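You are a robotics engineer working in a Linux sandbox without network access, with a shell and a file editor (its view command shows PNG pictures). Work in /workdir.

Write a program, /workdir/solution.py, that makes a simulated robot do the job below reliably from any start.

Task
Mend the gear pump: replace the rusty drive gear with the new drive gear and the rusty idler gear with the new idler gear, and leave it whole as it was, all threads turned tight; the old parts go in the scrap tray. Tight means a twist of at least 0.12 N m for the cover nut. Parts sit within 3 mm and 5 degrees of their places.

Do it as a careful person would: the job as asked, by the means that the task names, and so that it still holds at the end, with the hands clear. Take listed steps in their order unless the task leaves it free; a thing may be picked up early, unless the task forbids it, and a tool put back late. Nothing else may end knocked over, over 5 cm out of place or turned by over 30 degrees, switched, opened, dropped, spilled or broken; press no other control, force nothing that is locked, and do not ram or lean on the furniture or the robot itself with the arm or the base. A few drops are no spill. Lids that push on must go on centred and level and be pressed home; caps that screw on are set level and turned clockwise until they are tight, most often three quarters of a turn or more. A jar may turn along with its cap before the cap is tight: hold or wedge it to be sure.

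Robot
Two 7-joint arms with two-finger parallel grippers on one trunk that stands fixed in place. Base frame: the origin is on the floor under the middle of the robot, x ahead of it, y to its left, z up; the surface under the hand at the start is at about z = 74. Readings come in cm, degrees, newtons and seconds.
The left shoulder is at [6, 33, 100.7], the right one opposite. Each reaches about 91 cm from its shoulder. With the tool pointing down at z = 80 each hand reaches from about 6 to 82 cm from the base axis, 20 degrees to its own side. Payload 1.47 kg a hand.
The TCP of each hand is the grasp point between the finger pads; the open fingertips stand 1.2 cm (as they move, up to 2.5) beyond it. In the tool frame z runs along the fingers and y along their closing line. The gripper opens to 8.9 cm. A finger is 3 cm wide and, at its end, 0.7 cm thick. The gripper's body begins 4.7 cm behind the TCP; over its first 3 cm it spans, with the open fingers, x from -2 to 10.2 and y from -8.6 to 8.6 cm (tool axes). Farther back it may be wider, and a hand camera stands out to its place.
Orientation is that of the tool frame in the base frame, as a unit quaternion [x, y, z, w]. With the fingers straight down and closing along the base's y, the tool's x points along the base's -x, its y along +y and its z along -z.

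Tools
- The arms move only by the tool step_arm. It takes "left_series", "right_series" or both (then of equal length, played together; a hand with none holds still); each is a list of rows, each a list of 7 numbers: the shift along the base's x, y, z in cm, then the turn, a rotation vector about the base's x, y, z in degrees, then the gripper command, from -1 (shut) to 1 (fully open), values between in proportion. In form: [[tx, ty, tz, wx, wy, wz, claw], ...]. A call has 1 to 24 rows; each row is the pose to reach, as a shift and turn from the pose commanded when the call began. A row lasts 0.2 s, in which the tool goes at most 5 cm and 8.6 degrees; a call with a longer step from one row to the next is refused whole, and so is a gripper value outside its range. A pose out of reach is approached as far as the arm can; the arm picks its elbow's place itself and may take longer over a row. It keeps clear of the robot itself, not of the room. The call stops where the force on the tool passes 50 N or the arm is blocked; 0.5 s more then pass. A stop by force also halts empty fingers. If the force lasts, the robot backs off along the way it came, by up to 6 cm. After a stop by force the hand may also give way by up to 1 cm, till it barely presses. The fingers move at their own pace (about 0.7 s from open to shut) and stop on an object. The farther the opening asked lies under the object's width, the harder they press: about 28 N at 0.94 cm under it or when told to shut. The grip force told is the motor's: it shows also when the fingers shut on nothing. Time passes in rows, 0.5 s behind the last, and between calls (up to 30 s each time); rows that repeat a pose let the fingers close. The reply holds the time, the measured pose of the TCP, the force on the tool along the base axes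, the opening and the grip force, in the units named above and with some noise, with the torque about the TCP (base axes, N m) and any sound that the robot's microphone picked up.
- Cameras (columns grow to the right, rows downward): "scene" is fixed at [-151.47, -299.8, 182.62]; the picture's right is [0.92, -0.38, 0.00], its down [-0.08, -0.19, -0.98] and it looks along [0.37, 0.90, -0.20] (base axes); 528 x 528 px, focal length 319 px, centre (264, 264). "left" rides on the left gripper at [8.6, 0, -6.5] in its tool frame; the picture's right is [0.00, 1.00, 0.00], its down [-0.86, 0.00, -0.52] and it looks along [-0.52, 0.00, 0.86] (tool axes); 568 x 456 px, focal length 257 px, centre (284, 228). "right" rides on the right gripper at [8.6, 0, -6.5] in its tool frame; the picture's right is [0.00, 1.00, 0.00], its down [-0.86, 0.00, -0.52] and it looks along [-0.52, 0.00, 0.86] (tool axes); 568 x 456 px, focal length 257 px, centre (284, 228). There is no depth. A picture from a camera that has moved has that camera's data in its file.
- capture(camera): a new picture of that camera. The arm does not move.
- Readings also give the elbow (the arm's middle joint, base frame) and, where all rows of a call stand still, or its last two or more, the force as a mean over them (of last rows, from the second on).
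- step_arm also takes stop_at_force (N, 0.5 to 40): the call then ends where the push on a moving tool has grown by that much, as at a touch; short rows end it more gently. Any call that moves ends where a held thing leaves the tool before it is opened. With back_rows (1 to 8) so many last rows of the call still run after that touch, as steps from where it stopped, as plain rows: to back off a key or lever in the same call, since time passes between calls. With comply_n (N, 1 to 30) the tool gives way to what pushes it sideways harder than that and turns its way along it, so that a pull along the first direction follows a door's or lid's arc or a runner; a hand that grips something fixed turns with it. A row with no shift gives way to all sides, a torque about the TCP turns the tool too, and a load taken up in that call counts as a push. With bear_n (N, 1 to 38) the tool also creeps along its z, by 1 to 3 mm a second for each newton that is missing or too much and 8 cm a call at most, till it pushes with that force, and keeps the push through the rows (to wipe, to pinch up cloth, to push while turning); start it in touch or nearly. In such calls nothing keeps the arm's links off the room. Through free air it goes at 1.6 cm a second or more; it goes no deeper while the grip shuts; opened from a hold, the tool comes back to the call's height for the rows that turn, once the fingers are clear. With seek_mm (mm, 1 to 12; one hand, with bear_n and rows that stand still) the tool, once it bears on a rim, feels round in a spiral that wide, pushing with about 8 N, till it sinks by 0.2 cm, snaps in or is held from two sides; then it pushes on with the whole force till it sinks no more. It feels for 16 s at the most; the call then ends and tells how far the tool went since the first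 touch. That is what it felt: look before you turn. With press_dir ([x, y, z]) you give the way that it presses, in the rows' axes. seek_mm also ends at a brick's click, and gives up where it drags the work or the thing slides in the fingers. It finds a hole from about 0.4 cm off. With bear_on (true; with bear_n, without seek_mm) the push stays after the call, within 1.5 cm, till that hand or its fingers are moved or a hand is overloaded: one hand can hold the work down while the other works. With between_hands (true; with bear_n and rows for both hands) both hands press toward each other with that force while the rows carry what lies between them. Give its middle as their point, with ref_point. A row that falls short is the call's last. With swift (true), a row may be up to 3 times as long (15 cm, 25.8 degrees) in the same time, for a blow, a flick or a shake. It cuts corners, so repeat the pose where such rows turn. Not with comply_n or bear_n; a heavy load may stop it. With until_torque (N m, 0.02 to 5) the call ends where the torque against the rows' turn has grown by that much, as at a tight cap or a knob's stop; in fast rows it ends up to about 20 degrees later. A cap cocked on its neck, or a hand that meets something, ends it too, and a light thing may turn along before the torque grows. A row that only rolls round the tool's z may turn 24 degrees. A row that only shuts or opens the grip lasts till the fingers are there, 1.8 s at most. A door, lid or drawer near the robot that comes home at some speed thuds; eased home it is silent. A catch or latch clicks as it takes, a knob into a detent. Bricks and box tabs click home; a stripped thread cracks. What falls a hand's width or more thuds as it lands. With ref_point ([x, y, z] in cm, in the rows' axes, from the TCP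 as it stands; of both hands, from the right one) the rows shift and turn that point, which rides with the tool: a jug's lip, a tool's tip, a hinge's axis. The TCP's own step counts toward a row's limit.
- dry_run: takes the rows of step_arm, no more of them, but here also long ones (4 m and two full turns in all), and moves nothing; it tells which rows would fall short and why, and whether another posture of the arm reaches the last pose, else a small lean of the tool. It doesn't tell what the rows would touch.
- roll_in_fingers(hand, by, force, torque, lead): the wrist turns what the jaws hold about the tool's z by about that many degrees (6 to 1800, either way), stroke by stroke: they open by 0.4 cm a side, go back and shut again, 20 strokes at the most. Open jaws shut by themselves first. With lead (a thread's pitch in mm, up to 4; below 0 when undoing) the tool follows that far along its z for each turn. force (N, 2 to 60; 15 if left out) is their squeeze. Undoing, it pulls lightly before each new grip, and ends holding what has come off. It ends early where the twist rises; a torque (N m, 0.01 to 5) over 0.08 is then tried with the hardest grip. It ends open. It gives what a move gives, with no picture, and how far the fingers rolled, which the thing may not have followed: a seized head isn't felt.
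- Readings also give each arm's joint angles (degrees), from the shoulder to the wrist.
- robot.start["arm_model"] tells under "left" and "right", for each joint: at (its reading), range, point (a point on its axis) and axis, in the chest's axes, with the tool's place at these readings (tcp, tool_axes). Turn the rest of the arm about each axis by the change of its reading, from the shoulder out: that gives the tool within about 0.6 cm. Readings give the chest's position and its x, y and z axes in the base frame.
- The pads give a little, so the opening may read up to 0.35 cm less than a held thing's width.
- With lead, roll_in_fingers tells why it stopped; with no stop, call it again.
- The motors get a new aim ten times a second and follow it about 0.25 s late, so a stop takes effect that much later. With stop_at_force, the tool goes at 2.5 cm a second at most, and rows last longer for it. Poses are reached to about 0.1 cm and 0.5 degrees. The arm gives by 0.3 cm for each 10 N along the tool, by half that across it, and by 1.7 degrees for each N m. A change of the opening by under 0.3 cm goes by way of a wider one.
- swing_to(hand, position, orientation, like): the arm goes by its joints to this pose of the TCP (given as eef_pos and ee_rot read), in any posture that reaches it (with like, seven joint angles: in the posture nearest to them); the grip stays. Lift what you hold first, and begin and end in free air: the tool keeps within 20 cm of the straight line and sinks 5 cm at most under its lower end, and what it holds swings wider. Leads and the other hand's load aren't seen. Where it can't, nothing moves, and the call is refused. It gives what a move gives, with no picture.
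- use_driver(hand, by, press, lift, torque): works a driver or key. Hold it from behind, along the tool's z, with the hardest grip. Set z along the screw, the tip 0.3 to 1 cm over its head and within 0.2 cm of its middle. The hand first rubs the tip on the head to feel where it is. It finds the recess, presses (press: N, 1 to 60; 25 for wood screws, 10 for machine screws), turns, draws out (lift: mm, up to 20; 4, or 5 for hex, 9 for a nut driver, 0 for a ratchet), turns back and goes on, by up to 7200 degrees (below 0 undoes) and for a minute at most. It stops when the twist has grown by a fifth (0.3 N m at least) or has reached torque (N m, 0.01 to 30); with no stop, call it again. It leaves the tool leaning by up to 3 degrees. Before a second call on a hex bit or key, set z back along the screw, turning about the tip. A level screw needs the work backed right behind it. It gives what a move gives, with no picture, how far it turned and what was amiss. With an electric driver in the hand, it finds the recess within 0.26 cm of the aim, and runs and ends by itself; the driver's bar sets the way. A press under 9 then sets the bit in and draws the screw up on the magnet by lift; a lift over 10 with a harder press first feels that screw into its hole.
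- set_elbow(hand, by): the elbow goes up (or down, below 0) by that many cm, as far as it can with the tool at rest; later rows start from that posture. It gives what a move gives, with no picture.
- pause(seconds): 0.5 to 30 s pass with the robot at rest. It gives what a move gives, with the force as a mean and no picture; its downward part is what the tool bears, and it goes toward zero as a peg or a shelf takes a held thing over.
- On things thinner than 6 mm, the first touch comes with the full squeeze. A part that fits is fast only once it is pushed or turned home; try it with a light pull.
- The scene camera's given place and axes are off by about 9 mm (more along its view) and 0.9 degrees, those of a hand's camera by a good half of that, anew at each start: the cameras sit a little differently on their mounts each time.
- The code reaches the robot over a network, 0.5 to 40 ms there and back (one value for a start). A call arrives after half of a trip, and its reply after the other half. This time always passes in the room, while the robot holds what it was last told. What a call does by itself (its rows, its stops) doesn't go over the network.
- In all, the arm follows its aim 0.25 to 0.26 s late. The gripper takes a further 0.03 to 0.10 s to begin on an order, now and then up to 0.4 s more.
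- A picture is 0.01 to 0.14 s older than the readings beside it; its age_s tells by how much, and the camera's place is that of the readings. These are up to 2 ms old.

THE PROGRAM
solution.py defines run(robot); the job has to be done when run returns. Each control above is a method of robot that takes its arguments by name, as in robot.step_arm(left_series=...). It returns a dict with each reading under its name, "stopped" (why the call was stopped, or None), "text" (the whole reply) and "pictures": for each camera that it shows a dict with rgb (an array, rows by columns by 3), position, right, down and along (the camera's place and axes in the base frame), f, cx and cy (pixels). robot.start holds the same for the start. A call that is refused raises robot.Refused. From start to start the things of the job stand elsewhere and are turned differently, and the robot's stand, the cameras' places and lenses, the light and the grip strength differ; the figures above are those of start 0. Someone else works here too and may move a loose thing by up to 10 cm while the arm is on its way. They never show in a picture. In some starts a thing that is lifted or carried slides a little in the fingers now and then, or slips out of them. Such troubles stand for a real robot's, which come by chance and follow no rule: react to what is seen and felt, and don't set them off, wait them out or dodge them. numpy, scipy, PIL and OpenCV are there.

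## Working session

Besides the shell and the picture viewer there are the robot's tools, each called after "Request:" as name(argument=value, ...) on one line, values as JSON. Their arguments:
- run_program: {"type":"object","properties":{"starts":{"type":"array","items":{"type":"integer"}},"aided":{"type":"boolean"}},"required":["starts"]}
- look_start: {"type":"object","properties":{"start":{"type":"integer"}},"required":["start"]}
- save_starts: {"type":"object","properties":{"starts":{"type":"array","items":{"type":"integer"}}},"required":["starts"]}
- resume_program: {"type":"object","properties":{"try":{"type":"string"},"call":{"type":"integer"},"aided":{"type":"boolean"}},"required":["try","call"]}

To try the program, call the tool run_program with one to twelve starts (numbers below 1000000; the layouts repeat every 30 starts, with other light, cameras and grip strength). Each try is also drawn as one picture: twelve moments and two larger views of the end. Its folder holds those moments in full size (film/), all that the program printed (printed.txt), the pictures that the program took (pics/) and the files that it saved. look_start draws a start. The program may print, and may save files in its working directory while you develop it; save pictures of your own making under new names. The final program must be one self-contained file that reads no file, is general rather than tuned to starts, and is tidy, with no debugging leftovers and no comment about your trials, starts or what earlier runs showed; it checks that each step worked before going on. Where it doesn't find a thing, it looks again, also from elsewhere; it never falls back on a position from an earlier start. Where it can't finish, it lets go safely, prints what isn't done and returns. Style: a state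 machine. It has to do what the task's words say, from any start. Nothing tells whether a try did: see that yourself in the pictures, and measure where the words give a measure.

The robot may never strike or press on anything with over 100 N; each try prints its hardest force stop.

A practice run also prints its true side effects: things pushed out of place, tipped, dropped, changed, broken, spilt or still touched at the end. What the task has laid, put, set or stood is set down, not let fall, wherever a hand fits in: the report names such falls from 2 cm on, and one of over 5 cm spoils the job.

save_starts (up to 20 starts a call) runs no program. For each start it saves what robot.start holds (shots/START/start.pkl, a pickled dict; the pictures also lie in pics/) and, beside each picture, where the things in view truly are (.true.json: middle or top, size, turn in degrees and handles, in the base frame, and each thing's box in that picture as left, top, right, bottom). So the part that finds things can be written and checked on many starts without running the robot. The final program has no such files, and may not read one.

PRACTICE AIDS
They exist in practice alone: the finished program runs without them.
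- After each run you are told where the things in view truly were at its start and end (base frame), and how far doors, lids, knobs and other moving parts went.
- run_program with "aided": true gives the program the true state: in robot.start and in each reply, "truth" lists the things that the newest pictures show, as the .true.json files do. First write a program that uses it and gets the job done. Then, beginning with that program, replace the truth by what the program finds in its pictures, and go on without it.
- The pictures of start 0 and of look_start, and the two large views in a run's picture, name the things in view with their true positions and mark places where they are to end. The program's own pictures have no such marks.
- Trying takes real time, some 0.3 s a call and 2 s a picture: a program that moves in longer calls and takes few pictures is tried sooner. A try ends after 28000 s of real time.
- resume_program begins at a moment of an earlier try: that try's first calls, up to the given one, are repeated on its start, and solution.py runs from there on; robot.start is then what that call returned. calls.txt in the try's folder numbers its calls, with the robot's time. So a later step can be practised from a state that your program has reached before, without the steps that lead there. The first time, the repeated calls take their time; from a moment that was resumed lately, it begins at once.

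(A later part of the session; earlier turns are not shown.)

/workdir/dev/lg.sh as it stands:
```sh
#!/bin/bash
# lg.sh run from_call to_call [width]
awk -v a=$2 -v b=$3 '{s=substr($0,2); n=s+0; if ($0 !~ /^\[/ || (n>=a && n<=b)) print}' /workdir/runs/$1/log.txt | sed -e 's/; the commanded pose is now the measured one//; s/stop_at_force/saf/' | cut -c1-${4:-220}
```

```bash
cd /workdir/runs; ls; tail -5 017_start18/log.txt | cut -c1-260; cat 017_start18/printed.txt; ls 017_start18 | head -50; tail -3 017_start18/calls.txt | cut -c1-300; for d in 017_*; do echo $d $(grep STATE $d/log.txt | tail -1); done; grep STATE 017_start18/log.txt; ls 017_start9
```

```text
003_start0
004_start0
005_start0
006_start0
007_start1
007_start10
008_start1
008_start18
008_start23
008_start27
008_start28
008_start37
008_start70
008_start8
009_start27
010_start0
011_start0
012_start4
013_start4
014_start4
015_start0
015_start1
016_start10
016_start15
016_start18
016_start2
016_start22
016_start28
016_start5
016_start7
017_start0
017_start1
017_start10
017_start11
017_start18
017_start19
017_start2
017_start23
017_start28
017_start3
017_start6
017_start9
[ 92 t 124.0 r 188]   LOOK 20 left aim-tool [-0.01  0.12  0.05  0.11 -0.2  -0.06]
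[ 92 t 124.0 r 189]   REFIT cover nut seated score 0.52 change [ 0.01 -0.    0.02] [0.  0.  1.3] mid [50.98 14.29 83.75] y1.3 t0.0 TRUE [51.0, 14.3, 83.7] y-90.0 t0 | [51.0, 2.7, 83.7] y-90.0 t0 1.6s
[ 93 t 125.8 r 190]    step_ l n1  [50.97 14.18 90.41] F [-0.2, -0.6, -1.5] T [0.03, -0.01, -0.01] op 3.19 0.1 j [62, 10, -41, 119, 8, 54, -102] 
[ 94 t 128.3 r 192]    step_ l n10 {'stop_at_force': 6} [51.02 14.29 85.86] F [0.6, 0.7, 0.0] T [0.04, 0.01, 0.01] op 3.19 0.1 j [63, 15, -42, 122, 14, 48, -106] 
[ 95 t 129.6 r 197]    step_ l n3  [50.99 14.3  85.89] F [-0.63, 0.4, 0.32] T [-0.01, -0.02, -0.03] op 1.73 28.5 j [63, 15, -42, 122, 14, 48, -106] 
calls.txt
film
film.png
log.txt
pics
printed.txt
s0086_unscrew.b64
solution.py
v001.pkl
v002.pkl
v003.pkl
v004.pkl
v005.pkl
v006.pkl
v007.pkl
v008.pkl
v009.pkl
v010.pkl
v011.pkl
v012.pkl
v013.pkl
v014.pkl
v015.pkl
v016.pkl
v017.pkl
v018.pkl
v019.pkl
v020.pkl
94 128.3 s step_arm
95 129.6 s step_arm
96 132.9 s step_arm
017_start0 [391 t 723.2 r1555] STATE recover rss 402
017_start1 [423 t 814.8 r1658] STATE recover rss 379
017_start10 [508 t 869.8 r1751] STATE recover rss 379
017_start11 [445 t 936.2 r1917] STATE recover rss 347
017_start18 [ 86 t 112.8 r 178] STATE unscrew cover nut rss 390
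017_start19 [412 t 785.1 r1666] STATE recover rss 379
017_start2 [469 t 995.2 r1943] STATE recover rss 379
017_start23 [452 t 869.5 r1754] STATE recover rss 379
017_start28 [414 t 687.1 r1494] STATE recover new idler gear rss 379
017_start3 [378 t 818.5 r1767] STATE recover rss 409
017_start6 [373 t 728.3 r1658] STATE recover rss 410
017_start9 [132 t 292.0 r 547] STATE set_aside cover nut rss 362
[  0 t   0.0 r   0] STATE find_pump  rss 134
[  4 t  13.7 r  17] STATE calibrate  rss 188
[ 46 t  56.6 r  77] STATE survey  rss 320
[ 86 t 112.8 r 178] STATE unscrew cover nut rss 390
log.txt
pics
printed.txt
s0073_unscrew.b64
s0099_set_aside.b64
s0107_unscrew.b64
s0132_set_aside.b64
solution.py
v001.pkl
v002.pkl
v003.pkl
v004.pkl
v005.pkl
v006.pkl
v007.pkl
v008.pkl
v009.pkl
v010.pkl
v011.pkl
v012.pkl
v013.pkl
v014.pkl
v015.pkl
v016.pkl
v017.pkl
v018.pkl
v019.pkl
v020.pkl
```

```bash
cd /workdir/runs; grep -n -E "STATE|PRINT|EXAMINE|FIND_|GRIP|PLACE|REFIT|SLID|STRANGERS" 017_start28/log.txt | awk -F't' '1' | sed -n '/t 45[0-9]\./,$p' | cut -c1-250
```

```text
216:[220 t 459.0 r1177]   REFIT new drive gear seated score 0.61 change [ 0.02 -0.02  0.02] [ 0.1  0.  -0.1] mid [46.02  0.31 80.43] y59.9 t0.1 TRUE [46.0, 0.3, 80.3] y120.0 t0 0.5s
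217:[220 t 459.0 r1177] STATE pick_up new idler gear rss 378
219:[222 t 462.6 r1180]   GRIP left width 1.4 mounts True lean in part 0 twist,lean -66.0 0.0 gaps 0.33
221:[224 t 463.6 r1182]   REFIT new idler gear  score 0.57 change [ 0.01  0.03 -0.  ] [-0.   0.  -0.1] mid [31.2  -5.85 77.44] y27.0 t0.0 TRUE [31.2, -5.9, 77.4] y-63.0 t0 0.1s
226:[228 t 470.0 r1187] PRINT In pick_up: the fingers shut to 0.0 cm on the new idler gear, not to 1.4
227:[228 t 470.0 r1187] STATE recover new idler gear rss 378
229:[229 t 471.0 r1187] STATE pick_up new idler gear rss 378
231:[231 t 472.9 r1189]   GRIP left width 1.4 mounts True lean in part 0 twist,lean -66.0 0.0 gaps 0.33
233:[233 t 473.9 r1191]   REFIT new idler gear  score 0.07 change [-0.21  0.73 -0.  ] [-0.   0.  13.7] mid [30.99 -5.13 77.44] y40.6 t0.0 TRUE [27.0, -0.2, 76.5] y138.0 t126 0.1s
234:[233 t 473.9 r1191] PRINT In pick_up: the new idler gear is not where it was
235:[233 t 473.9 r1191] STATE recover new idler gear rss 378
237:[234 t 474.9 r1192] STATE hunt new idler gear rss 378
244:[246 t 482.9 r1205]   FIND_GEAR idler [29.53 -2.65 76.12] axis [-0.93 -0.19  0.31] 0.13 TRUE [27.0, -0.2, 76.5] y138.0 t126 2.6s
245:[246 t 482.9 r1205]   EXAMINE [31.2  -5.85 74.06] 4.0 False [('new idler gear', 'lost')]
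246:[246 t 482.9 r1205]   STRANGERS [[26.5, 0.5], [26.5, 49.5], [26.5, 39.0]] 0.2s
253:[258 t 494.7 r1224]   FIND_GEAR idler [26.8   0.17 76.27] axis [-0.47  0.65 -0.6 ] 0.46 TRUE [27.0, -0.2, 76.5] y138.0 t126 2.9s
255:[258 t 494.7 r1224]   EXAMINE [26.5   0.5  74.06] 2.5 True [('new idler gear', 'loose')]
256:[258 t 494.7 r1224] STATE pick_up new idler gear rss 379
258:[260 t 499.4 r1228]   GRIP left width 4.0 mounts False lean in part 120 twist,lean -1.0 9.0 gaps 0.75
260:[262 t 500.4 r1231]   REFIT new idler gear  score 0.57 change [0.03 0.02 0.  ] [ 0.  -0.  -0.6] mid [27.06 -0.13 76.57] y137.5 t126.9 TRUE [27.0, -0.2, 76.5] y138.0 t126 0.1s
265:[266 t 506.6 r1238] STATE set_aside new idler gear rss 379
269:[271 t 513.9 r1249]   REFIT new idler gear held score 0.46 change [ 0.02 -0.02  0.56] [-0.  -4.6 -0.3] mid [62.1  33.71 89.01] y-13.7 t85.5 TRUE [62.1, 33.7, 88.9] y-14.0 t86 0.1s
270:[271 t 513.9 r1249]   SLID
273:[275 t 516.7 r1254]   REFIT new idler gear held score 0.52 change [ 0.   -0.01  0.01] [-0.   0.2  0. ] mid [62.42 33.71 89.58] y-60.4 t90.2 TRUE [62.4, 33.7, 89.5] y-61.0 t90 0.1s
274:[275 t 516.7 r1254]   PLACE [62.   33.5  76.06] tilt 90 twist,lean 29.0 25.0 cam -0.4
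279:[279 t 526.6 r1267] STATE hunt new idler gear rss 379
286:[291 t 537.2 r1281]   FIND_GEAR idler [62.06 33.43 76.09] axis [-0.87 -0.5   0.  ] 0.45 TRUE [62.5, 33.7, 76.0] y-60.0 t90 2.9s
288:[291 t 537.2 r1281]   EXAMINE [62.03 33.44 74.06] 4.0 True [('new idler gear', 'loose')]
289:[291 t 537.2 r1281] STATE pick_up new idler gear rss 379
291:[293 t 543.3 r1284]   GRIP left width 1.4 mounts True lean in part 45 twist,lean 31.0 45.0 gaps 0.39
293:[295 t 544.3 r1286]   REFIT new idler gear  score 0.44 change [-0.03 -0.01  0.  ] [-0.  -0.  -0.1] mid [62.46 33.68 76.09] y-59.9 t89.9 TRUE [62.5, 33.7, 76.0] y-60.0 t90 0.1s
298:[300 t 552.8 r1296] PRINT In pick_up: the new idler gear slipped out of the fingers
299:[300 t 552.8 r1296] STATE recover new idler gear rss 379
302:[302 t 555.0 r1299] STATE hunt new idler gear rss 379
309:[314 t 564.7 r1318]   FIND_GEAR idler [65.25 30.47 76.05] axis [ 0.35 -0.77 -0.53] 0.17 TRUE [66.9, 29.9, 76.0] y-141.0 t65 3.5s
310:[314 t 564.7 r1318]   EXAMINE [62.04 33.43 74.06] 4.0 False [('new idler gear', 'lost')]
311:[314 t 564.7 r1318]   STRANGERS [[67.0, 29.5], [86.0, 46.0]] 0.2s
318:[326 t 578.7 r1339]   FIND_GEAR idler [67.   29.46 76.36] axis [ 0.22 -0.87  0.45] 0.44 TRUE [66.9, 29.9, 76.0] y-141.0 t65 3.1s
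320:[326 t 578.7 r1339]   EXAMINE [67.   29.5  74.06] 2.5 True [('new idler gear', 'loose')]
321:[326 t 578.7 r1339] STATE pick_up new idler gear rss 379
323:[328 t 586.1 r1345]   GRIP left width 1.4 mounts True lean in part 45 twist,lean 111.0 19.0 gaps 0.39
325:[330 t 587.1 r1347]   REFIT new idler gear  score 0.43 change [ 0.03 -0.08 -0.  ] [0.  0.  0.5] mid [66.92 29.81 76.14] y-41.6 t63.5 TRUE [66.9, 29.9, 76.0] y-141.0 t65 0.1s
331:[336 t 595.7 r1356] STATE mount new idler gear rss 379
333:[338 t 598.5 r1360] PRINT In mount: the new idler gear slipped out of the fingers
334:[338 t 598.5 r1360] STATE recover new idler gear rss 379
336:[339 t 599.9 r1362] STATE hunt new idler gear rss 379
343:[351 t 610.5 r1380]   FIND_GEAR idler [64.95 24.33 76.22] axis [-0.83 -0.   -0.55] 0.10 TRUE [65.6, 4.7, 76.3] y-154.0 t66 2.9s
344:[351 t 610.5 r1380]   EXAMINE [62.59 21.33 74.06] 4.0 False [('new idler gear', 'lost')]
345:[351 t 610.5 r1380]   STRANGERS [[43.5, -20.0], [49.0, -34.0]] 0.1s
354:[366 t 630.1 r1410]   FIND_GEAR idler [ 41.54 -21.18  76.17] axis [-0.17 -0.85 -0.5 ] 0.15 TRUE [65.6, 4.7, 76.3] y-154.0 t66 3.7s
355:[366 t 630.1 r1410]   EXAMINE [ 43.5  -20.    74.06] 2.5 False [('new idler gear', 'lost')]
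362:[378 t 643.0 r1430]   FIND_GEAR idler [ 49.77 -35.93  76.1 ] axis [-0.91  0.   -0.41] 0.15 TRUE [65.6, 4.7, 76.3] y-154.0 t66 3.0s
363:[378 t 643.0 r1432]   FIND_GEAR idler [ 48.08 -36.37  79.75] axis [ 0.91 -0.01  0.42] 0.21 TRUE [65.6, 4.7, 76.3] y-154.0 t66 2.5s
365:[378 t 643.0 r1432]   EXAMINE [ 49.   -34.    74.06] 2.5 True [('new idler gear', 'loose')]
366:[378 t 643.0 r1432] STATE pick_up new idler gear rss 379
368:[380 t 652.0 r1442]   GRIP right width 1.4 mounts True lean in part 45 twist,lean -25.0 42.0 gaps 0.39
370:[382 t 653.0 r1444]   REFIT new idler gear  score 0.11 change [0.92 0.01 0.  ] [13.6 -0.1  6.4] mid [ 48.54 -36.36  79.54] y52.3 t65.1 TRUE [65.6, 4.7, 76.3] y-154.0 t66 0.1s
371:[382 t 653.0 r1444] PRINT In pick_up: the new idler gear is not where it was
372:[382 t 653.0 r1444] STATE recover new idler gear rss 379
374:[383 t 653.9 r1444] STATE hunt new idler gear rss 379
381:[395 t 664.3 r1460]   FIND_GEAR idler [ 52.   -38.19  76.35] axis [ 0.   -0.97  0.22] 0.30 TRUE [65.6, 4.7, 76.3] y-154.0 t66 2.8s
383:[395 t 664.3 r1460]   EXAMINE [ 48.08 -36.37  74.06] 4.0 True [('new idler gear', 'loose')]
384:[395 t 664.3 r1460] STATE pick_up new idler gear rss 379
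387:[398 t 673.3 r1469]   GRIP right width 1.4 mounts True lean in part 45 twist,lean 92.0 36.0 gaps 0.39
389:[400 t 674.3 r1471]   REFIT new idler gear  score 0.22 change [1.06 0.07 0.  ] [ 0.1 -4.9  2.4] mid [ 53.05 -37.63  76.24] y-18.3 t77.0 TRUE [65.6, 4.7, 76.3] y-154.0 t66 0.1s
390:[400 t 674.3 r1471] PRINT In pick_up: the new idler gear is not where it was
391:[400 t 674.3 r1471] STATE recover new idler gear rss 379
393:[401 t 675.6 r1473] STATE hunt new idler gear rss 379
401:[414 t 687.1 r1490]   FIND_GEAR idler [ 55.   -35.83  75.95] axis [ 0.99 -0.    0.11] 0.43 TRUE [65.6, 4.7, 76.3] y-154.0 t66 3.9s
402:[414 t 687.1 r1494]   FIND_GEAR idler [ 53.58 -38.72  79.59] axis [ 0.   -0.92 -0.39] 0.26 TRUE [65.6, 4.7, 76.3] y-154.0 t66 3.4s
404:[414 t 687.1 r1494]   EXAMINE [ 52.   -38.19  74.06] 4.0 True [('new idler gear', 'loose')]
405:[414 t 687.1 r1494] STATE pick_up new idler gear rss 379
406:[414 t 687.1 r1494] PRINT In pick_up: no hand has a clear way there
407:[414 t 687.1 r1494] STATE recover new idler gear rss 379
408:[414 t 687.1 r1494] STATE pick_up new idler gear rss 379
409:[414 t 687.1 r1494] PRINT In pick_up: no hand has a clear way there
410:[414 t 687.1 r1494] STATE finish new idler gear rss 379
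411:[414 t 687.1 r1494] STATE recover new idler gear rss 379
414:[417 t 700.5 r1504] PRINT Not done: new idler gear to the pump; wear plate to the pump; pump cover to the pump; cover nut to the pump; cover nut to the pump.
```

```bash
free -m; nproc; cat /sys/fs/cgroup/memory.max /sys/fs/cgroup/memory.events /sys/fs/cgroup/memory.peak 2>&1 | head -20; df -h /workdir /tmp | cat; du -sh /workdir/runs; cd /workdir/runs; tail -4 017_start9/log.txt | cut -c1-250; cat 017_start9/printed.txt; ls -la --time-style=full-iso 017_start9/log.txt 017_start18/log.txt 017_start0/log.txt 016_start28/log.txt; grep -E "STATE" 017_start9/log.txt
```

```text
               total        used        free      shared  buff/cache   available
Mem:            3984         360        3154          13         694        3624
Swap:              0           0           0
2
cat: /sys/fs/cgroup/memory.max: No such file or directory
cat: /sys/fs/cgroup/memory.events: No such file or directory
cat: /sys/fs/cgroup/memory.peak: No such file or directory
Filesystem      Size  Used Avail Use% Mounted on
/dev/vda        252G  3.5G   78G   5% /
/dev/vda        252G  3.5G   78G   5% /
1.9G	/workdir/runs
[132 t 292.0 r 547]    step_ l n2  [60.99  2.71 88.34] F [0.34, -0.09, 0.06] T [0.02, -0.01, 0.01] op 1.65 26.0 j [55, 41, -37, 81, 25, 67, 136] 
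[132 t 292.0 r 547] STATE set_aside cover nut rss 362
[134 t 295.9 r 553]    step_ l n11  [55.78 35.   90.52] F [0.9, -1.0, -0.3] T [0.05, 0.03, 0.01] op 1.65 26.0 j [42, 13, -46, 116, 11, 55, 79] 
[136 t 297.1 r 954]   LOOK 20 left aim-tool [ 0.22 -0.06 -0.08 -0.    0.16  0.16]
-rw-r--r-- 1 agent agent 14682 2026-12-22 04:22:10.751854713 +0000 016_start28/log.txt
-rw-r--r-- 1 agent agent 54006 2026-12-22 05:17:40.411705182 +0000 017_start0/log.txt
-rw-r--r-- 1 agent agent  8302 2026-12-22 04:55:00.159766269 +0000 017_start18/log.txt
-rw-r--r-- 1 agent agent 14790 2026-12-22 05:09:10.727728071 +0000 017_start9/log.txt
[  0 t   0.0 r   0] STATE find_pump  rss 134
[  4 t  11.9 r  20] STATE calibrate  rss 188
[ 46 t  55.3 r  80] STATE survey  rss 320
[ 73 t  92.4 r 270] STATE unscrew cover nut rss 362
[ 99 t 188.7 r 405] STATE set_aside cover nut rss 362
[107 t 204.9 r 433] STATE unscrew cover nut rss 362
[132 t 292.0 r 547] STATE set_aside cover nut rss 362
```

```bash
cd /workdir/dev; ./lg.sh 017_start28 220 230 230; echo; ./lg.sh 017_start28 258 280 230; echo; ./lg.sh 017_start28 291 302 230; echo;  ./lg.sh 017_start28 326 340 230
```

```text
[220 t 459.0 r1176]   LOOK 29 left aim-tool [-0.02  0.01  0.    0.01 -0.08 -0.23]
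[220 t 459.0 r1177]   REFIT new drive gear seated score 0.61 change [ 0.02 -0.02  0.02] [ 0.1  0.  -0.1] mid [46.02  0.31 80.43] y59.9 t0.1 TRUE [46.0, 0.3, 80.3] y120.0 t0 0.5s
[220 t 459.0 r1177] STATE pick_up new idler gear rss 378
[222 t 462.6 r1180]    step_ l n9  [31.21 -5.85 87.26] F [-0.1, -0.8, 0.1] T [-0.01, 0.02, 0.02] op 8.89 0.0 j [56, 6, 1, 127, 0, 48, -66] 
[222 t 462.6 r1180]   GRIP left width 1.4 mounts True lean in part 0 twist,lean -66.0 0.0 gaps 0.33
[224 t 463.6 r1182]   LOOK 30 left aim-tool [-0.01 -0.06 -0.01 -0.16  0.04 -0.23]
[224 t 463.6 r1182]   REFIT new idler gear  score 0.57 change [ 0.01  0.03 -0.  ] [-0.   0.  -0.1] mid [31.2  -5.85 77.44] y27.0 t0.0 TRUE [31.2, -5.9, 77.4] y-63.0 t0 0.1s
[225 t 465.1 r1183]    step_ l n1  [31.14 -5.82 86.16] F [-0.8, -0.5, 0.3] T [0.0, -0.01, -0.02] op 2.88 0.0 j [56, 7, 1, 127, 0, 46, -66] 
[226 t 467.6 r1185]    step_ l n10 {'saf': 6} [31.18 -5.86 81.7 ] F [-0.7, -0.4, 0.7] T [-0.02, -0.03, 0.01] op 2.88 0.0 j [56, 12, 1, 129, -1, 39, -66] 
[227 t 468.7 r1186]    step_ l n2  [31.18 -5.86 81.7 ] F [-0.06, -0.02, -0.25] T [0.0, -0.01, 0.02] op 0.01 17.2 j [56, 12, 1, 129, -1, 39, -66] 
[228 t 470.0 r1187]    step_ l n2  [31.18 -5.86 81.7 ] F [0.09, -0.01, -0.09] T [-0.02, 0.01, 0.05] op 2.89 0.1 j [56, 12, 1, 129, -1, 39, -66] 
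[228 t 470.0 r1187] PRINT In pick_up: the fingers shut to 0.0 cm on the new idler gear, not to 1.4
[228 t 470.0 r1187] STATE recover new idler gear rss 378
[229 t 471.0 r1187]    step_ l n2  [31.12 -5.82 88.62] F [1.0, 0.2, -1.6] T [-0.02, -0.02, -0.01] op 2.89 0.1 j [55, 4, 2, 126, 0, 50, -66] 
[229 t 471.0 r1187] STATE pick_up new idler gear rss 378

[258 t 494.7 r1221]   LOOK 37 left aim-tool [ 0.05  0.03  0.    0.    0.   -0.18]
[258 t 494.7 r1224]   FIND_GEAR idler [26.8   0.17 76.27] axis [-0.47  0.65 -0.6 ] 0.46 TRUE [27.0, -0.2, 76.5] y138.0 t126 2.9s
[258 t 494.7 r1224]   LOOKS_RUSTY False 0.0s
[258 t 494.7 r1224]   EXAMINE [26.5   0.5  74.06] 2.5 True [('new idler gear', 'loose')]
[258 t 494.7 r1224] STATE pick_up new idler gear rss 379
[260 t 499.4 r1228]    step_ l n5  [26.99  0.17 83.1 ] F [-0.5, -0.4, 0.8] T [0.02, -0.03, 0.0] op 8.88 0.0 j [87, -6, -32, 150, 7, 28, -9] 
[260 t 499.4 r1228]   GRIP left width 4.0 mounts False lean in part 120 twist,lean -1.0 9.0 gaps 0.75
[262 t 500.4 r1230]   LOOK 38 left aim-tool [-0.02  0.01  0.03  0.02  0.22  0.11]
[262 t 500.4 r1231]   REFIT new idler gear  score 0.57 change [0.03 0.02 0.  ] [ 0.  -0.  -0.6] mid [27.06 -0.13 76.57] y137.5 t126.9 TRUE [27.0, -0.2, 76.5] y138.0 t126 0.1s
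[263 t 501.9 r1232]    step_ l n1  [27.02  0.17 82.16] F [0.4, 0.1, -0.6] T [0.0, 0.01, 0.0] op 5.48 0.0 j [87, -4, -32, 151, 10, 26, -12] 
[264 t 504.4 r1235]    step_ l n10 {'saf': 6} [27.02  0.15 77.65] F [1.3, 1.1, 0.9] T [-0.01, 0.03, 0.02] op 5.48 0.1 j [87, 6, -29, 150, 28, 19, -26] 
[265 t 505.7 r1237]    step_ l n2  [27.03  0.16 77.65] F [-0.02, 0.04, 0.02] T [-0.02, 0.0, 0.02] op 4.01 22.2 j [87, 6, -29, 150, 28, 19, -26] 
[266 t 506.6 r1238]    step_ l n2 {'saf': 15} [27.02  0.24 78.63] F [-1.1, 0.6, -2.0] T [0.0, -0.01, -0.01] op 4.01 22.4 j [88, 4, -30, 151, 23, 21, -22] 
[266 t 506.6 r1238] STATE set_aside new idler gear rss 379
[268 t 511.7 r1245]    step_ l n21  [62.46 34.28 90.61] F [0.0, -0.1, -2.6] T [0.0, -0.02, 0.01] op 4.01 21.7 j [20, 48, -51, 72, 52, 102, 30] 
[269 t 512.9 r1247]    set_e l n0 {'by': 15} [62.46 34.38 90.58] F [0.2, 0.1, -1.1] T [-0.01, -0.02, 0.02] op 4.01 22.6 j [5, 40, -23, 74, 35, 92, 38] 
[271 t 513.9 r1249]   LOOK 39 left aim-tool [ 0.   -0.01  0.02 -0.07  0.07  0.02]
[271 t 513.9 r1249]   REFIT new idler gear held score 0.46 change [ 0.02 -0.02  0.56] [-0.  -4.6 -0.3] mid [62.1  33.71 89.01] y-13.7 t85.5 TRUE [62.1, 33.7, 88.9] y-14.0 t86 0.1s
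[271 t 513.9 r1249]   SLID
[273 t 515.7 r1252]    step_ l n4  [62.95 34.14 91.27] F [-1.0, 0.3, -2.8] T [-0.02, -0.05, 0.02] op 4.01 21.9 j [5, 46, -20, 60, 22, 101, 18] 
[275 t 516.7 r1254]   LOOK 40 left aim-tool [ 0.02  0.02  0.01  0.06  0.07 -0.34]
[275 t 516.7 r1254]   REFIT new idler gear held score 0.52 change [ 0.   -0.01  0.01] [-0.   0.2  0. ] mid [62.42 33.71 89.58] y-60.4 t90.2 TRUE [62.4, 33.7, 89.5] y-61.0 t90 0.1s
[275 t 516.7 r1254]   PLACE [62.   33.5  76.06] tilt 90 twist,lean 29.0 25.0 cam -0.4
[276 t 522.2 r1261]    step_ l n24 {'saf': 5} [62.89 34.08 79.15] F [0.2, -1.1, -2.2] T [-0.01, -0.02, 0.01] op 4.01 22.0 j [6, 52, -18, 69, 23, 85, 14] 
[277 t 524.4 r1265]    step_ l n16 {'saf': 3} [62.97 33.96 77.68] F [0.0, -0.4, -0.6] T [0.03, -0.01, -0.01] op 4.01 22.0 j [6, 53, -18, 70, 24, 84, 14] stopped in row 8 (left hand): FORCE; lies on the row's line, as far along as 
[278 t 525.6 r1266]    step_ l n2  [62.97 33.96 77.68] F [0.29, 0.11, 0.16] T [-0.01, 0.0, 0.05] op 5.49 0.1 j [6, 53, -18, 70, 24, 84, 14] 
[279 t 526.6 r1267]    step_ l n2  [62.96 33.92 84.68] F [0.3, 0.1, -0.1] T [0.01, 0.0, 0.03] op 5.49 0.0 j [6, 48, -18, 67, 22, 91, 16] 
[279 t 526.6 r1267] STATE hunt new idler gear rss 379

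[291 t 537.2 r1278]   LOOK 43 left aim-tool [-0.01 -0.02 -0.03  0.21  0.01 -0.13]
[291 t 537.2 r1281]   FIND_GEAR idler [62.06 33.43 76.09] axis [-0.87 -0.5   0.  ] 0.45 TRUE [62.5, 33.7, 76.0] y-60.0 t90 2.9s
[291 t 537.2 r1281]   LOOKS_RUSTY False 0.0s
[291 t 537.2 r1281]   EXAMINE [62.03 33.44 74.06] 4.0 True [('new idler gear', 'loose')]
[291 t 537.2 r1281] STATE pick_up new idler gear rss 379
[293 t 543.3 r1284]    step_ l n10  [58.74 31.48 82.75] F [-0.8, -0.2, -0.3] T [0.03, -0.06, 0.0] op 8.88 0.2 j [13, 14, -8, 132, -101, 23, 129] 
[293 t 543.3 r1284]   GRIP left width 1.4 mounts True lean in part 45 twist,lean 31.0 45.0 gaps 0.39
[295 t 544.3 r1286]   LOOK 44 left aim-tool [-0.05  0.02  0.04 -0.02  0.14  0.21]
[295 t 544.3 r1286]   REFIT new idler gear  score 0.44 change [-0.03 -0.01  0.  ] [-0.  -0.  -0.1] mid [62.46 33.68 76.09] y-59.9 t89.9 TRUE [62.5, 33.7, 76.0] y-60.0 t90 0.1s
[296 t 545.7 r1287]    step_ l n1  [58.68 31.46 81.81] F [0.6, -0.6, 0.3] T [-0.03, 0.0, -0.01] op 2.88 0.1 j [13, 16, -8, 131, -103, 23, 132] 
[297 t 548.2 r1289]    step_ l n10 {'saf': 6} [58.65 31.49 77.36] F [0.4, -0.8, 0.4] T [0.0, -0.01, 0.02] op 2.88 0.0 j [13, 23, -7, 129, -112, 25, 143] 
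[298 t 549.5 r1291]    step_ l n2  [58.62 31.49 77.36] F [-0.37, -0.09, -0.42] T [0.03, 0.03, 0.01] op 1.41 21.5 j [13, 23, -7, 129, -112, 25, 143] 
[300 t 552.8 r1296]    step_ l n13 {'saf': 8} [61.6  33.14 81.99] F [0.8, -0.2, -0.2] T [-0.03, -0.02, -0.03] op 0.49 2.1 j [-20, 42, 23, 83, -6, 75, 31] 
[300 t 552.8 r1296] PRINT In pick_up: the new idler gear slipped out of the fingers
[300 t 552.8 r1296] STATE recover new idler gear rss 379
[301 t 554.1 r1298]    step_ l n2  [61.61 33.14 81.99] F [-0.05, 0.11, 0.19] T [0.03, -0.02, 0.0] op 3.16 0.1 j [-20, 43, 22, 82, -6, 76, 31] 
[302 t 555.0 r1299]    step_ l n2  [61.52 33.08 88.81] F [-0.3, 0.0, -0.2] T [-0.04, 0.01, 0.01] op 3.16 0.1 j [-20, 38, 23, 78, -4, 84, 31] 
[302 t 555.0 r1299] STATE hunt new idler gear rss 379

[326 t 578.7 r1335]   LOOK 50 left aim-tool [ 0.05  0.03  0.02  0.22 -0.01  0.08]
[326 t 578.7 r1339]   FIND_GEAR idler [67.   29.46 76.36] axis [ 0.22 -0.87  0.45] 0.44 TRUE [66.9, 29.9, 76.0] y-141.0 t65 3.1s
[326 t 578.7 r1339]   LOOKS_RUSTY False 0.0s
[326 t 578.7 r1339]   EXAMINE [67.   29.5  74.06] 2.5 True [('new idler gear', 'loose')]
[326 t 578.7 r1339] STATE pick_up new idler gear rss 379
[328 t 586.1 r1345]    step_ l n17  [67.63 26.61 84.73] F [0.4, 0.2, -0.6] T [0.02, 0.0, 0.03] op 8.9 0.0 j [8, 42, 5, 77, -22, 70, 126] 
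[328 t 586.1 r1345]   GRIP left width 1.4 mounts True lean in part 45 twist,lean 111.0 19.0 gaps 0.39
[330 t 587.1 r1347]   LOOK 51 left aim-tool [ 0.04 -0.01 -0.    0.05 -0.01  0.  ]
[330 t 587.1 r1347]   REFIT new idler gear  score 0.43 change [ 0.03 -0.08 -0.  ] [0.  0.  0.5] mid [66.92 29.81 76.14] y-41.6 t63.5 TRUE [66.9, 29.9, 76.0] y-141.0 t65 0.1s
[331 t 588.6 r1348]    step_ l n1  [67.76 26.44 83.68] F [0.0, 0.4, 0.1] T [0.05, 0.0, 0.02] op 2.85 0.0 j [9, 43, 5, 76, -22, 70, 127] 
[332 t 591.1 r1350]    step_ l n10 {'saf': 6} [67.79 26.44 79.16] F [-0.1, -0.2, -0.2] T [0.0, -0.02, 0.01] op 2.85 0.1 j [8, 47, 6, 78, -24, 65, 129] 
[333 t 592.4 r1352]    step_ l n2  [67.81 26.44 79.19] F [0.3, 0.05, 0.19] T [-0.03, -0.01, 0.0] op 1.42 22.3 j [8, 47, 6, 78, -24, 65, 129] 
[335 t 594.8 r1355]    step_ l n8 {'saf': 8} [67.07 28.88 81.99] F [-0.3, -0.7, -2.5] T [-0.06, 0.03, -0.02] op 1.42 22.0 j [-22, 36, 25, 99, 7, 42, 98] 
[336 t 595.7 r1356]    step_ l n2 {'saf': 15} [67.15 28.82 82.92] F [0.4, 0.2, -2.2] T [-0.04, -0.01, -0.03] op 1.42 21.5 j [-22, 35, 25, 98, 7, 44, 99] 
[336 t 595.7 r1356] STATE mount new idler gear rss 379
[338 t 598.5 r1360]    step_ l n24  [58.29 15.93 99.36] F [0.0, -2.0, 0.6] T [0.3, -0.06, 0.1] op 0.0 18.0 j [-19, -1, 36, 122, 9, 36, 79] stopped in row 12 (left hand): the held thing left the tool heard=thud
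[338 t 598.5 r1360] PRINT In mount: the new idler gear slipped out of the fingers
[338 t 598.5 r1360] STATE recover new idler gear rss 379
[339 t 599.9 r1362]    step_ l n2  [58.48 16.43 99.29] F [0.06, -0.2, 0.03] T [0.0, 0.04, -0.02] op 3.19 0.2 j [-19, -1, 36, 122, 10, 36, 79] 
[339 t 599.9 r1362] STATE hunt new idler gear rss 379
```

View /workdir/runs/017_start28/film.png

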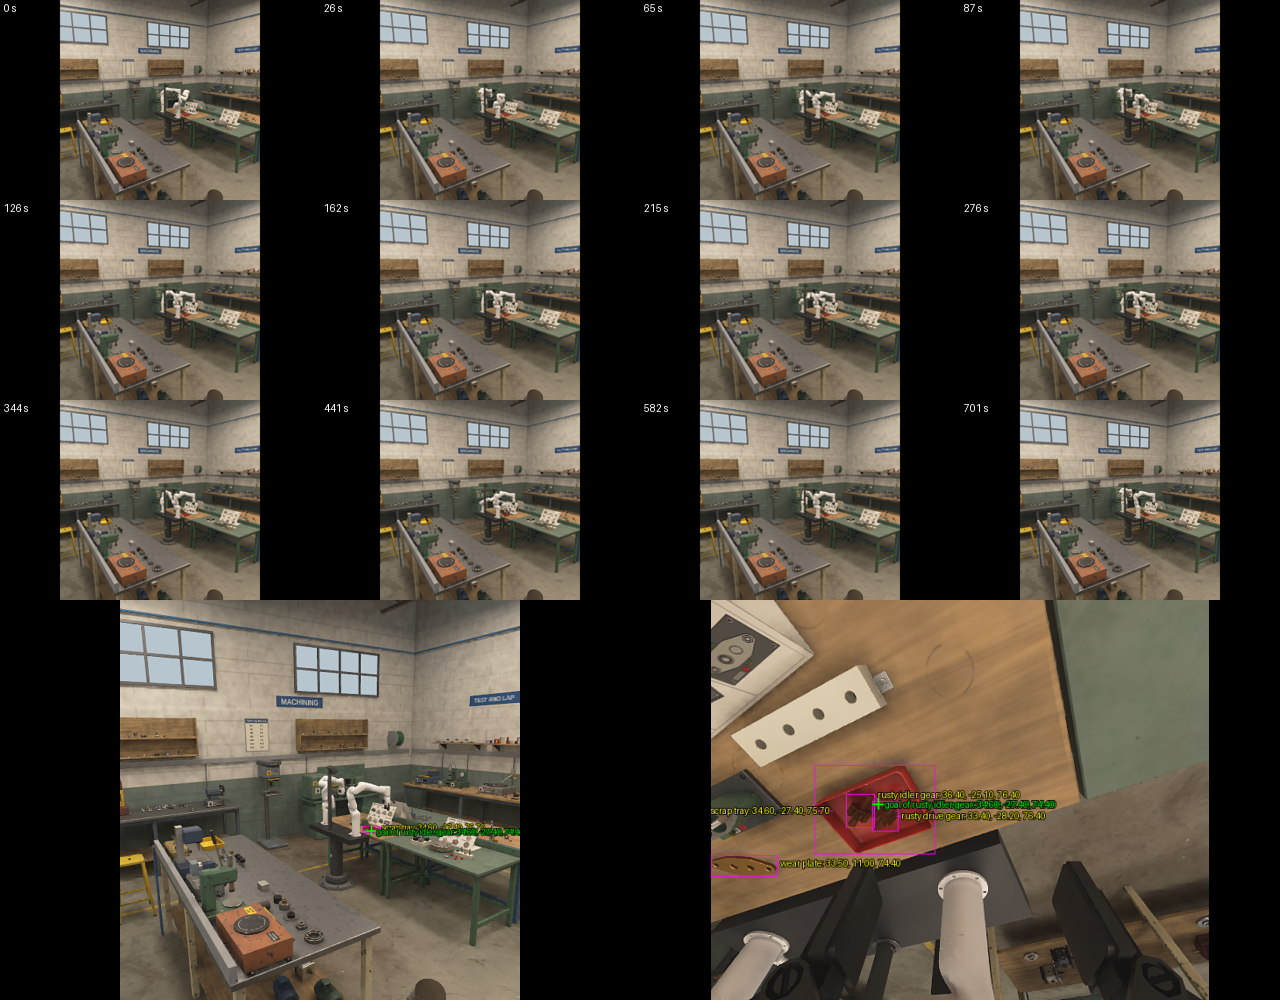

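```bash
cd /workdir/dev; f(){ n=$(grep -n "PRINT In" ../runs/$1/log.txt | sed -n ${2}p | cut -d: -f1); sed -n $((n-$3)),$((n+$4))p ../runs/$1/log.txt | sed "s/stop_at_force/saf/; s/; lies on the row.*//" | cut -c1-${5:-330}; echo ------; }; f 017_start0 1 14 16 420; f 017_start19 1 8 12 230
```

```text
[321 t 605.8 r1384]    step_ l n1  [51.01  9.33 89.92] F [-0.2, 0.4, 0.3] T [-0.05, 0.02, 0.03] op 3.23 0.0 j [20, 11, 8, 115, -2, 54, 43] 
[323 t 606.8 r1386]   LOOK 43 left aim-tool [-0.03  0.01  0.14  0.    0.12 -0.32]
[323 t 606.8 r1387]   REFIT cover nut seated score 0.71 change [-0.   -0.   -0.04] [ 0.  -0.   2.3] mid [50.97  9.3  83.79] y135.5 t0.0 TRUE [51.0, 9.3, 83.7] y-15.0 t0 | [60.5, 26.0, 74.7] y90.0 t0 0.4s
[323 t 606.8 r1387] STATE pick_up cover nut rss 402
[325 t 609.6 r1389]    step_ l n8  [60.56 26.02 82.39] F [-0.3, 0.0, 0.1] T [0.01, -0.02, -0.03] op 8.85 0.0 j [6, 25, 2, 108, -1, 47, 9] 
[325 t 609.6 r1389]   GRIP left width 1.7 mounts True lean in part 0 twist,lean 7.0 0.0 gaps 0.39
[327 t 610.6 r1391]   LOOK 44 left aim-tool [-0.07  0.03  0.03 -0.15  0.   -0.46]
[327 t 610.6 r1391]   REFIT cover nut  score 0.67 change [-0.04 -0.07 -0.  ] [ 0.  -0.  -0.2] mid [60.44 25.97 74.87] y-120.2 t0.2 TRUE [51.0, 9.3, 83.7] y-15.0 t0 | [60.5, 26.0, 74.7] y90.0 t0 0.1s
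[328 t 612.0 r1392]    step_ l n1  [60.36 25.94 81.5 ] F [0.6, -1.2, 0.8] T [0.03, 0.03, 0.02] op 3.17 0.1 j [6, 26, 2, 109, -1, 46, 8] 
[329 t 614.5 r1393]    step_ l n10 {'saf': 6} [60.5  25.99 76.97] F [0.8, 0.1, 0.4] T [0.03, 0.03, 0.07] op 3.17 0.0 j [6, 31, 2, 109, -2, 40, 8] 
[330 t 615.6 r1395]    step_ l n2  [60.5  26.   76.97] F [0.04, 0.08, 0.19] T [0.01, 0.0, 0.0] op 1.7 28.0 j [6, 31, 2, 109, -2, 40, 8] 
[331 t 616.7 r1396]    step_ l n2 {'saf': 15} [60.46 25.89 77.97] F [0.1, -0.4, -0.5] T [-0.01, -0.01, -0.01] op 1.7 27.6 j [6, 30, 2, 109, -2, 41, 9] 
[331 t 616.7 r1396] STATE mount cover nut rss 402
[333 t 618.5 r1399]    step_ l n10  [57.61 17.37 90.48] F [-1.4, -3.0, -1.0] T [0.26, -0.09, 0.0] op 0.02 22.7 j [11, 17, 6, 106, -2, 57, 9] stopped in row 7 (left hand): the held thing left the tool; the commanded pose is now the measured one
[333 t 618.5 r1399] PRINT In mount: the cover nut slipped out of the fingers
[333 t 618.5 r1399] STATE recover cover nut rss 402
[334 t 619.8 r1400]    step_ l n2  [57.84 18.17 90.47] F [-0.03, 0.15, -0.21] T [-0.02, 0.02, 0.0] op 3.21 0.0 j [11, 17, 6, 106, -2, 57, 9] 
[334 t 619.8 r1400] STATE hunt cover nut rss 402
[336 t 621.0 r1401]    step_ l n3  [60.46 26.03 91.05] F [-0.4, -0.7, -0.8] T [-0.02, 0.04, 0.0] op 8.89 0.0 j [6, 18, 1, 103, 0, 59, 15] 
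[338 t 622.0 r1403]   LOOK 45 left aim-tool [-0.01 -0.07  0.1   0.01 -0.11  0.19]
[340 t 624.3 r1406]    step_ l n7  [57.05 26.47 90.69] F [-0.5, 0.0, 0.2] T [0.0, -0.02, 0.03] op 8.89 0.0 j [-3, 4, 10, 128, -1, 33, -74] 
[342 t 625.3 r1408]   LOOK 46 left aim-tool [-0.   -0.07 -0.01  0.11  0.01 -0.04]
[344 t 628.2 r1412]    step_ l n12  [60.33 26.   91.04] F [-0.2, 0.1, 0.4] T [0.01, -0.01, 0.03] op 8.89 0.1 j [12, 18, -5, 104, 2, 58, 134] 
[346 t 629.2 r1414]   LOOK 47 left aim-tool [ 0.05  0.    0.06  0.1   0.21 -0.05]
[346 t 629.2 r1415]   FIND_NUT [60.2  25.92 74.11] [-0.  -0.  62.1] 0.59 TRUE [51.0, 9.3, 83.7] y-15.0 t0 | [60.2, 25.9, 74.7] y90.0 t0 1.6s
[346 t 629.2 r1415]   EXAMINE [60.39 25.97 74.12] 4.0 True [('cover nut', 'loose')]
[346 t 629.2 r1415] STATE pick_up cover nut rss 402
[348 t 632.7 r1419]    step_ l n6  [60.18 26.22 82.46] F [0.0, 0.5, 0.2] T [0.01, 0.02, -0.02] op 8.89 0.0 j [5, 24, 2, 109, -1, 46, 70] 
[348 t 632.7 r1419]   GRIP left width 1.7 mounts True lean in part 0 twist,lean 70.0 0.0 gaps 0.39
[350 t 633.7 r1421]   LOOK 48 left aim-tool [ 0.04 -0.28 -0.    0.1   0.06 -0.01]
[350 t 633.7 r1422]   REFIT cover nut  score 0.68 change [ 0.01  0.02 -0.  ] [ 0.  -0.  -0.9] mid [60.21 25.94 74.86] y61.2 t0.0 TRUE [51.0, 9.3, 83.7] y-15.0 t0 | [60.2, 25.9, 74.7] y90.0 t0 0.1s
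------
[247 t 483.8 r1220] STATE pick_up new idler gear rss 379
[249 t 491.2 r1224]    step_ l n14  [47.67 39.39 82.71] F [-0.3, 0.4, 0.1] T [0.0, 0.0, 0.0] op 8.91 0.0 j [105, -20, -115, 168, 9, -41, -29] 
[250 t 492.1 r1225]    set_e l n0 {'by': 15} [47.66 39.39 82.7 ] F [0.3, -0.7, 0.0] T [0.01, 0.01, 0.0] op 8.91 0.1 j [110, -17, -122, 168, 4, -41, -23] 
[250 t 492.1 r1225]   GRIP left width 1.4 mounts True lean in part 45 twist,lean -9.0 45.0 gaps 0.39
[252 t 493.2 r1226]   LOOK 35 left aim-tool [-0.12  0.04  0.1   0.11  0.15 -0.07]
[252 t 493.2 r1227]   REFIT new idler gear  score 0.43 change [ 0.06  0.03 -0.  ] [-15.   -0.   -0.1] mid [52.01 39.51 76.08] y-79.2 t89.7 TRUE [51.9, 39.5, 76.0] y-90.0 t90 0.1s
[253 t 494.4 r1227]    step_ l n2  [47.64 39.78 81.72] F [0.0, -0.1, 0.6] T [0.0, 0.0, 0.0] op 2.83 0.1 j [92, -28, -119, 165, -18, -33, -14] 
[254 t 497.2 r1230]    step_ l n10 {'saf': 6} [47.67 39.82 77.7 ] F [0.0, 0.4, 0.9] T [0.02, 0.0, 0.02] op 2.83 0.1 j [103, -38, -130, 163, -13, -40, -24] stopped in row 10 (left hand): FORCE
[254 t 497.2 r1230] PRINT In pick_up: the fingers met something on their way down
[254 t 497.2 r1230] STATE recover new idler gear rss 379
[255 t 498.2 r1231]    step_ l n2  [47.66 40.04 84.69] F [-0.1, -0.1, -0.3] T [-0.01, 0.02, -0.04] op 2.83 0.1 j [75, -24, -104, 166, -23, -26, -7] 
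[255 t 498.2 r1231] STATE pick_up new idler gear rss 379
[257 t 500.1 r1232]    step_ l n6  [47.65 39.64 82.75] F [0.7, 0.2, -0.6] T [0.0, -0.04, 0.02] op 8.86 0.1 j [17, 12, -37, 166, -26, -44, 10] 
[257 t 500.1 r1232]   GRIP left width 1.4 mounts True lean in part 45 twist,lean -10.0 45.0 gaps 0.39
[259 t 501.1 r1234]   LOOK 36 left aim-tool [-0.05 -0.17 -0.   -0.09  0.1  -0.08]
[259 t 501.1 r1234]   REFIT new idler gear  score 0.40 change [0.07 0.02 0.  ] [-0.  -0.  -0.3] mid [52.08 39.52 76.08] y-79.5 t89.7 TRUE [52.0, 39.5, 76.0] y-90.0 t90 0.1s
[260 t 502.6 r1236]    step_ l n1  [47.67 39.63 81.88] F [-0.6, 0.4, 0.2] T [0.03, -0.02, 0.0] op 2.87 0.0 j [16, 16, -36, 165, -27, -46, 11] 
[261 t 505.1 r1239]    step_ l n10 {'saf': 6} [47.68 39.58 77.21] F [-0.5, 0.2, -0.3] T [0.02, 0.06, 0.01] op 2.87 0.2 j [13, 32, -31, 162, -24, -58, 13] 
[262 t 506.5 r1240]    step_ l n2  [47.67 39.57 77.21] F [-0.07, -0.02, 0.1] T [0.0, 0.0, 0.01] op 1.38 28.0 j [13, 32, -31, 162, -24, -58, 13] 
[264 t 510.4 r1246]    step_ l n13 {'saf': 8} [50.9  39.52 81.95] F [0.8, 1.0, -1.9] T [0.0, 0.02, 0.02] op 1.38 27.5 j [-42, 29, 40, 110, -22, 70, 7] 
[265 t 511.3 r1248]    step_ l n2 {'saf': 15} [50.96 39.42 82.92] F [0.3, 0.0, -2.2] T [-0.02, 0.01, 0.01] op 1.38 27.7 j [-42, 28, 41, 109, -21, 71, 7] 
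------
```

```bash
cd /workdir/dev; f(){ n=$(grep -n "PRINT In" ../runs/$1/log.txt | sed -n ${2}p | cut -d: -f1); sed -n $((n-$3)),$((n+$4))p ../runs/$1/log.txt | sed "s/stop_at_force/saf/; s/; lies on the row.*//" | cut -c1-${5:-330}; echo ------; }; f 017_start2 1 30 14 220;
```

```text
[173 t 440.4 r1159]    step_ l n10 {'saf': 6} [46.08 10.39 83.58] F [-0.6, -0.3, 0.4] T [-0.01, 0.01, -0.01] op 2.89 0.0 j [32, 9, -3, 129, 1, 42, -61] 
[174 t 441.7 r1161]    step_ l n2  [46.04 10.39 83.6 ] F [-0.88, -0.1, 0.03] T [-0.01, 0.05, -0.02] op 1.41 19.7 j [32, 9, -3, 129, 1, 42, -61] 
[175 t 444.5 r1167]    step_ l n10 {'saf': 15} [46.   10.27 88.58] F [0.4, 0.1, -2.5] T [0.01, 0.0, 0.0] op 1.41 19.5 j [32, 4, -3, 126, 0, 50, -60] 
[175 t 444.5 r1167] STATE scrap rusty drive gear rss 355
[177 t 451.1 r1177]    step_ l n11  [ 36.32 -17.35  92.37] F [0.3, -0.4, -2.5] T [0.05, -0.02, -0.03] op 1.41 20.1 j [35, 21, 8, 111, 70, 58, -123] 
[179 t 452.7 r1181]   LOOK 23 left aim-tool [ 0.03  0.05 -0.13  0.12  0.24 -0.07]
[179 t 452.7 r1181]   REFIT rusty drive gear held score 0.42 change [-0.1  -0.05  0.07] [ 0.  -0.1 -0.3] mid [ 34.99 -19.65  90.7 ] y-29.7 t58.0 TRUE [34.9, -19.7, 90.7] y-121.0 t57 0.1s
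[179 t 452.7 r1181]   PLACE [ 34.65 -20.21  77.07] tilt 58 twist,lean -61.0 58.0 cam 0.8
[179 t 452.7 r1181]   TRAY moved False [ 34.73 -17.34  74.07] [-0.  -0.   1.2] TRUE [34.5, -17.5, 75.7] y-88.0 t0
[180 t 458.9 r1189]    step_ l n24 {'saf': 5} [ 36.41 -17.25  80.53] F [-0.5, 0.1, -2.0] T [0.06, -0.03, 0.01] op 1.41 19.7 j [34, 36, 10, 109, 75, 53, -137] 
[181 t 461.7 r1193]    step_ l n16 {'saf': 3} [ 36.38 -17.26  78.53] F [-0.1, 0.0, -0.1] T [0.01, 0.03, 0.02] op 1.41 19.6 j [34, 38, 10, 109, 76, 52, -139] stopped in row 10 (left hand): FORCE
[182 t 463.1 r1195]    step_ l n2  [ 36.3  -17.22  78.55] F [-0.01, 0.18, 0.0] T [0.0, 0.0, -0.03] op 2.84 0.1 j [34, 38, 10, 109, 76, 52, -139] 
[183 t 464.3 r1197]    step_ l n2  [ 36.39 -17.14  85.53] F [-0.9, 0.5, 1.0] T [0.03, -0.03, -0.02] op 2.84 0.1 j [33, 29, 10, 111, 72, 55, -131] 
[185 t 465.5 r1200]   LOOK 24 left aim-tool [-0.05 -0.11  0.05  0.3   0.23 -0.01]
[185 t 465.5 r1200]   TRAY moved False [ 34.82 -17.36  74.06] [-0.  -0.   1.9] TRUE [34.5, -17.5, 75.7] y-88.0 t0
[185 t 465.5 r1200] STATE pick_up rusty idler gear rss 363
[187 t 469.9 r1205]    step_ l n10  [46.01  6.77 88.87] F [-0.1, 0.4, -0.6] T [0.0, 0.0, 0.0] op 8.88 0.0 j [40, 7, -7, 122, 1, 51, -58] 
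[187 t 469.9 r1205]   GRIP left width 1.4 mounts True lean in part 0 twist,lean -57.0 0.0 gaps 0.33
[188 t 471.4 r1207]    step_ l n1  [46.01  6.82 87.97] F [-1.0, 0.2, 0.1] T [0.04, 0.0, 0.0] op 2.87 0.0 j [40, 8, -7, 123, 1, 50, -57] 
[189 t 474.1 r1209]    step_ l n10 {'saf': 6} [46.11  6.76 83.35] F [-0.3, 0.0, 0.9] T [-0.05, 0.0, 0.0] op 2.87 0.0 j [40, 13, -6, 125, 2, 42, -58] 
[190 t 475.6 r1212]    step_ l n2  [46.06  6.78 83.31] F [-0.88, 0.13, 0.33] T [-0.01, 0.04, 0.03] op 1.4 19.8 j [40, 13, -6, 125, 2, 42, -58] 
[191 t 478.9 r1217]    step_ l n10 {'saf': 15} [46.05  6.72 88.36] F [-0.7, -1.3, -1.9] T [0.02, -0.02, 0.01] op 1.4 20.0 j [39, 8, -6, 122, 1, 50, -57] 
[191 t 478.9 r1217] STATE scrap rusty idler gear rss 363
[193 t 484.2 r1226]    step_ l n14  [ 31.46 -13.04  91.95] F [0.4, 0.3, -1.6] T [-0.01, 0.07, -0.01] op 1.35 20.0 j [64, 13, 18, 124, -75, 64, 129] 
[195 t 485.4 r1228]   LOOK 25 left aim-tool [ 0.03 -0.15  0.16 -0.11  0.16  0.2 ]
[195 t 485.4 r1228]   REFIT rusty idler gear held score 0.40 change [-0.14 -0.03  0.06] [-0.1 -2.  -0.1] mid [ 35.11 -13.01  89.66] y98.4 t56.3 TRUE [35.1, -13.0, 89.7] y23.0 t56 0.1s
[195 t 485.4 r1228]   PLACE [ 34.68 -13.17  77.05] tilt 58 twist,lean 61.0 58.0 cam 0.8
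[195 t 485.4 r1229]   TRAY moved False [ 34.69 -17.37  74.06] [ 0.  -0.   1.3] TRUE [34.5, -17.5, 75.7] y-88.0 t0
[196 t 491.6 r1234]    step_ l n24 {'saf': 5} [ 31.55 -13.14  80.53] F [0.2, 0.7, -1.9] T [0.03, 0.06, 0.01] op 1.35 20.0 j [65, 28, 16, 122, -85, 64, 144] 
[197 t 493.0 r1236]    step_ l n16 {'saf': 3} [ 31.46 -13.13  80.1 ] F [1.7, 0.2, -1.2] T [0.0, 0.08, -0.01] op 1.35 19.3 j [65, 29, 16, 122, -86, 64, 145] stopped in row 4 (left hand): FORCE
[197 t 493.0 r1236] PRINT In scrap: the rusty idler gear did not come to rest where it should
[197 t 493.0 r1236] STATE recover rusty idler gear rss 371
[198 t 496.6 r1240]    step_ l n14 {'saf': 15} [ 31.47 -13.11  87.08] F [0.3, 0.2, -1.8] T [-0.01, 0.05, 0.06] op 1.35 20.0 j [64, 19, 17, 123, -80, 64, 136] 
[198 t 496.6 r1240] STATE scrap rusty idler gear rss 371
[200 t 499.3 r1245]    step_ l n2  [ 31.57 -13.13  92.04] F [0.4, 0.7, -2.5] T [0.0, 0.01, -0.03] op 1.35 20.3 j [63, 13, 18, 123, -75, 64, 129] 
[202 t 500.5 r1248]   LOOK 26 left aim-tool [-0.09 -0.02 -0.   -0.06  0.06  0.1 ]
[202 t 500.5 r1248]   REFIT rusty idler gear held score 0.38 change [-0.21 -0.02  0.2 ] [-0.  -1.   0.1] mid [ 35.21 -13.16  89.69] y98.2 t57.1 TRUE [35.2, -13.2, 89.8] y22.0 t56 0.1s
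[202 t 500.5 r1248]   SLID
[204 t 503.7 r1255]    step_ l n1  [ 31.42 -13.19  92.32] F [-0.3, -0.5, -1.4] T [0.02, 0.08, -0.03] op 1.35 19.7 j [63, 13, 18, 123, -76, 65, 130] 
[206 t 504.9 r1258]   LOOK 27 left aim-tool [-0.09  0.01  0.02  0.14  0.    0.23]
[206 t 504.9 r1258]   REFIT rusty idler gear held score 0.45 change [ 0.11 -0.04 -0.15] [-0.  -0.5  1. ] mid [ 35.04 -13.17  90.13] y97.6 t57.4 TRUE [35.1, -13.2, 90.1] y23.0 t57 0.1s
[206 t 504.9 r1258]   PLACE [ 34.59 -13.17  77.05] tilt 58 twist,lean 61.0 59.0 cam 0.9
[206 t 504.9 r1259]   TRAY moved False [ 34.68 -17.38  74.06] [ 0.  -0.   1.3] TRUE [34.5, -17.5, 75.7] y-88.0 t0
[207 t 511.0 r1270]    step_ l n24 {'saf': 5} [ 31.42 -13.21  80.7 ] F [-0.3, -0.3, -2.1] T [-0.01, 0.06, 0.01] op 1.35 19.8 j [65, 29, 16, 122, -86, 65, 145] 
[208 t 512.8 r1273]    step_ l n16 {'saf': 3} [ 31.34 -13.24  80.07] F [0.1, 0.0, -2.0] T [0.0, 0.02, 0.0] op 1.35 20.3 j [65, 30, 16, 121, -86, 65, 145] stopped in row 5 (left hand): FORCE
------
```

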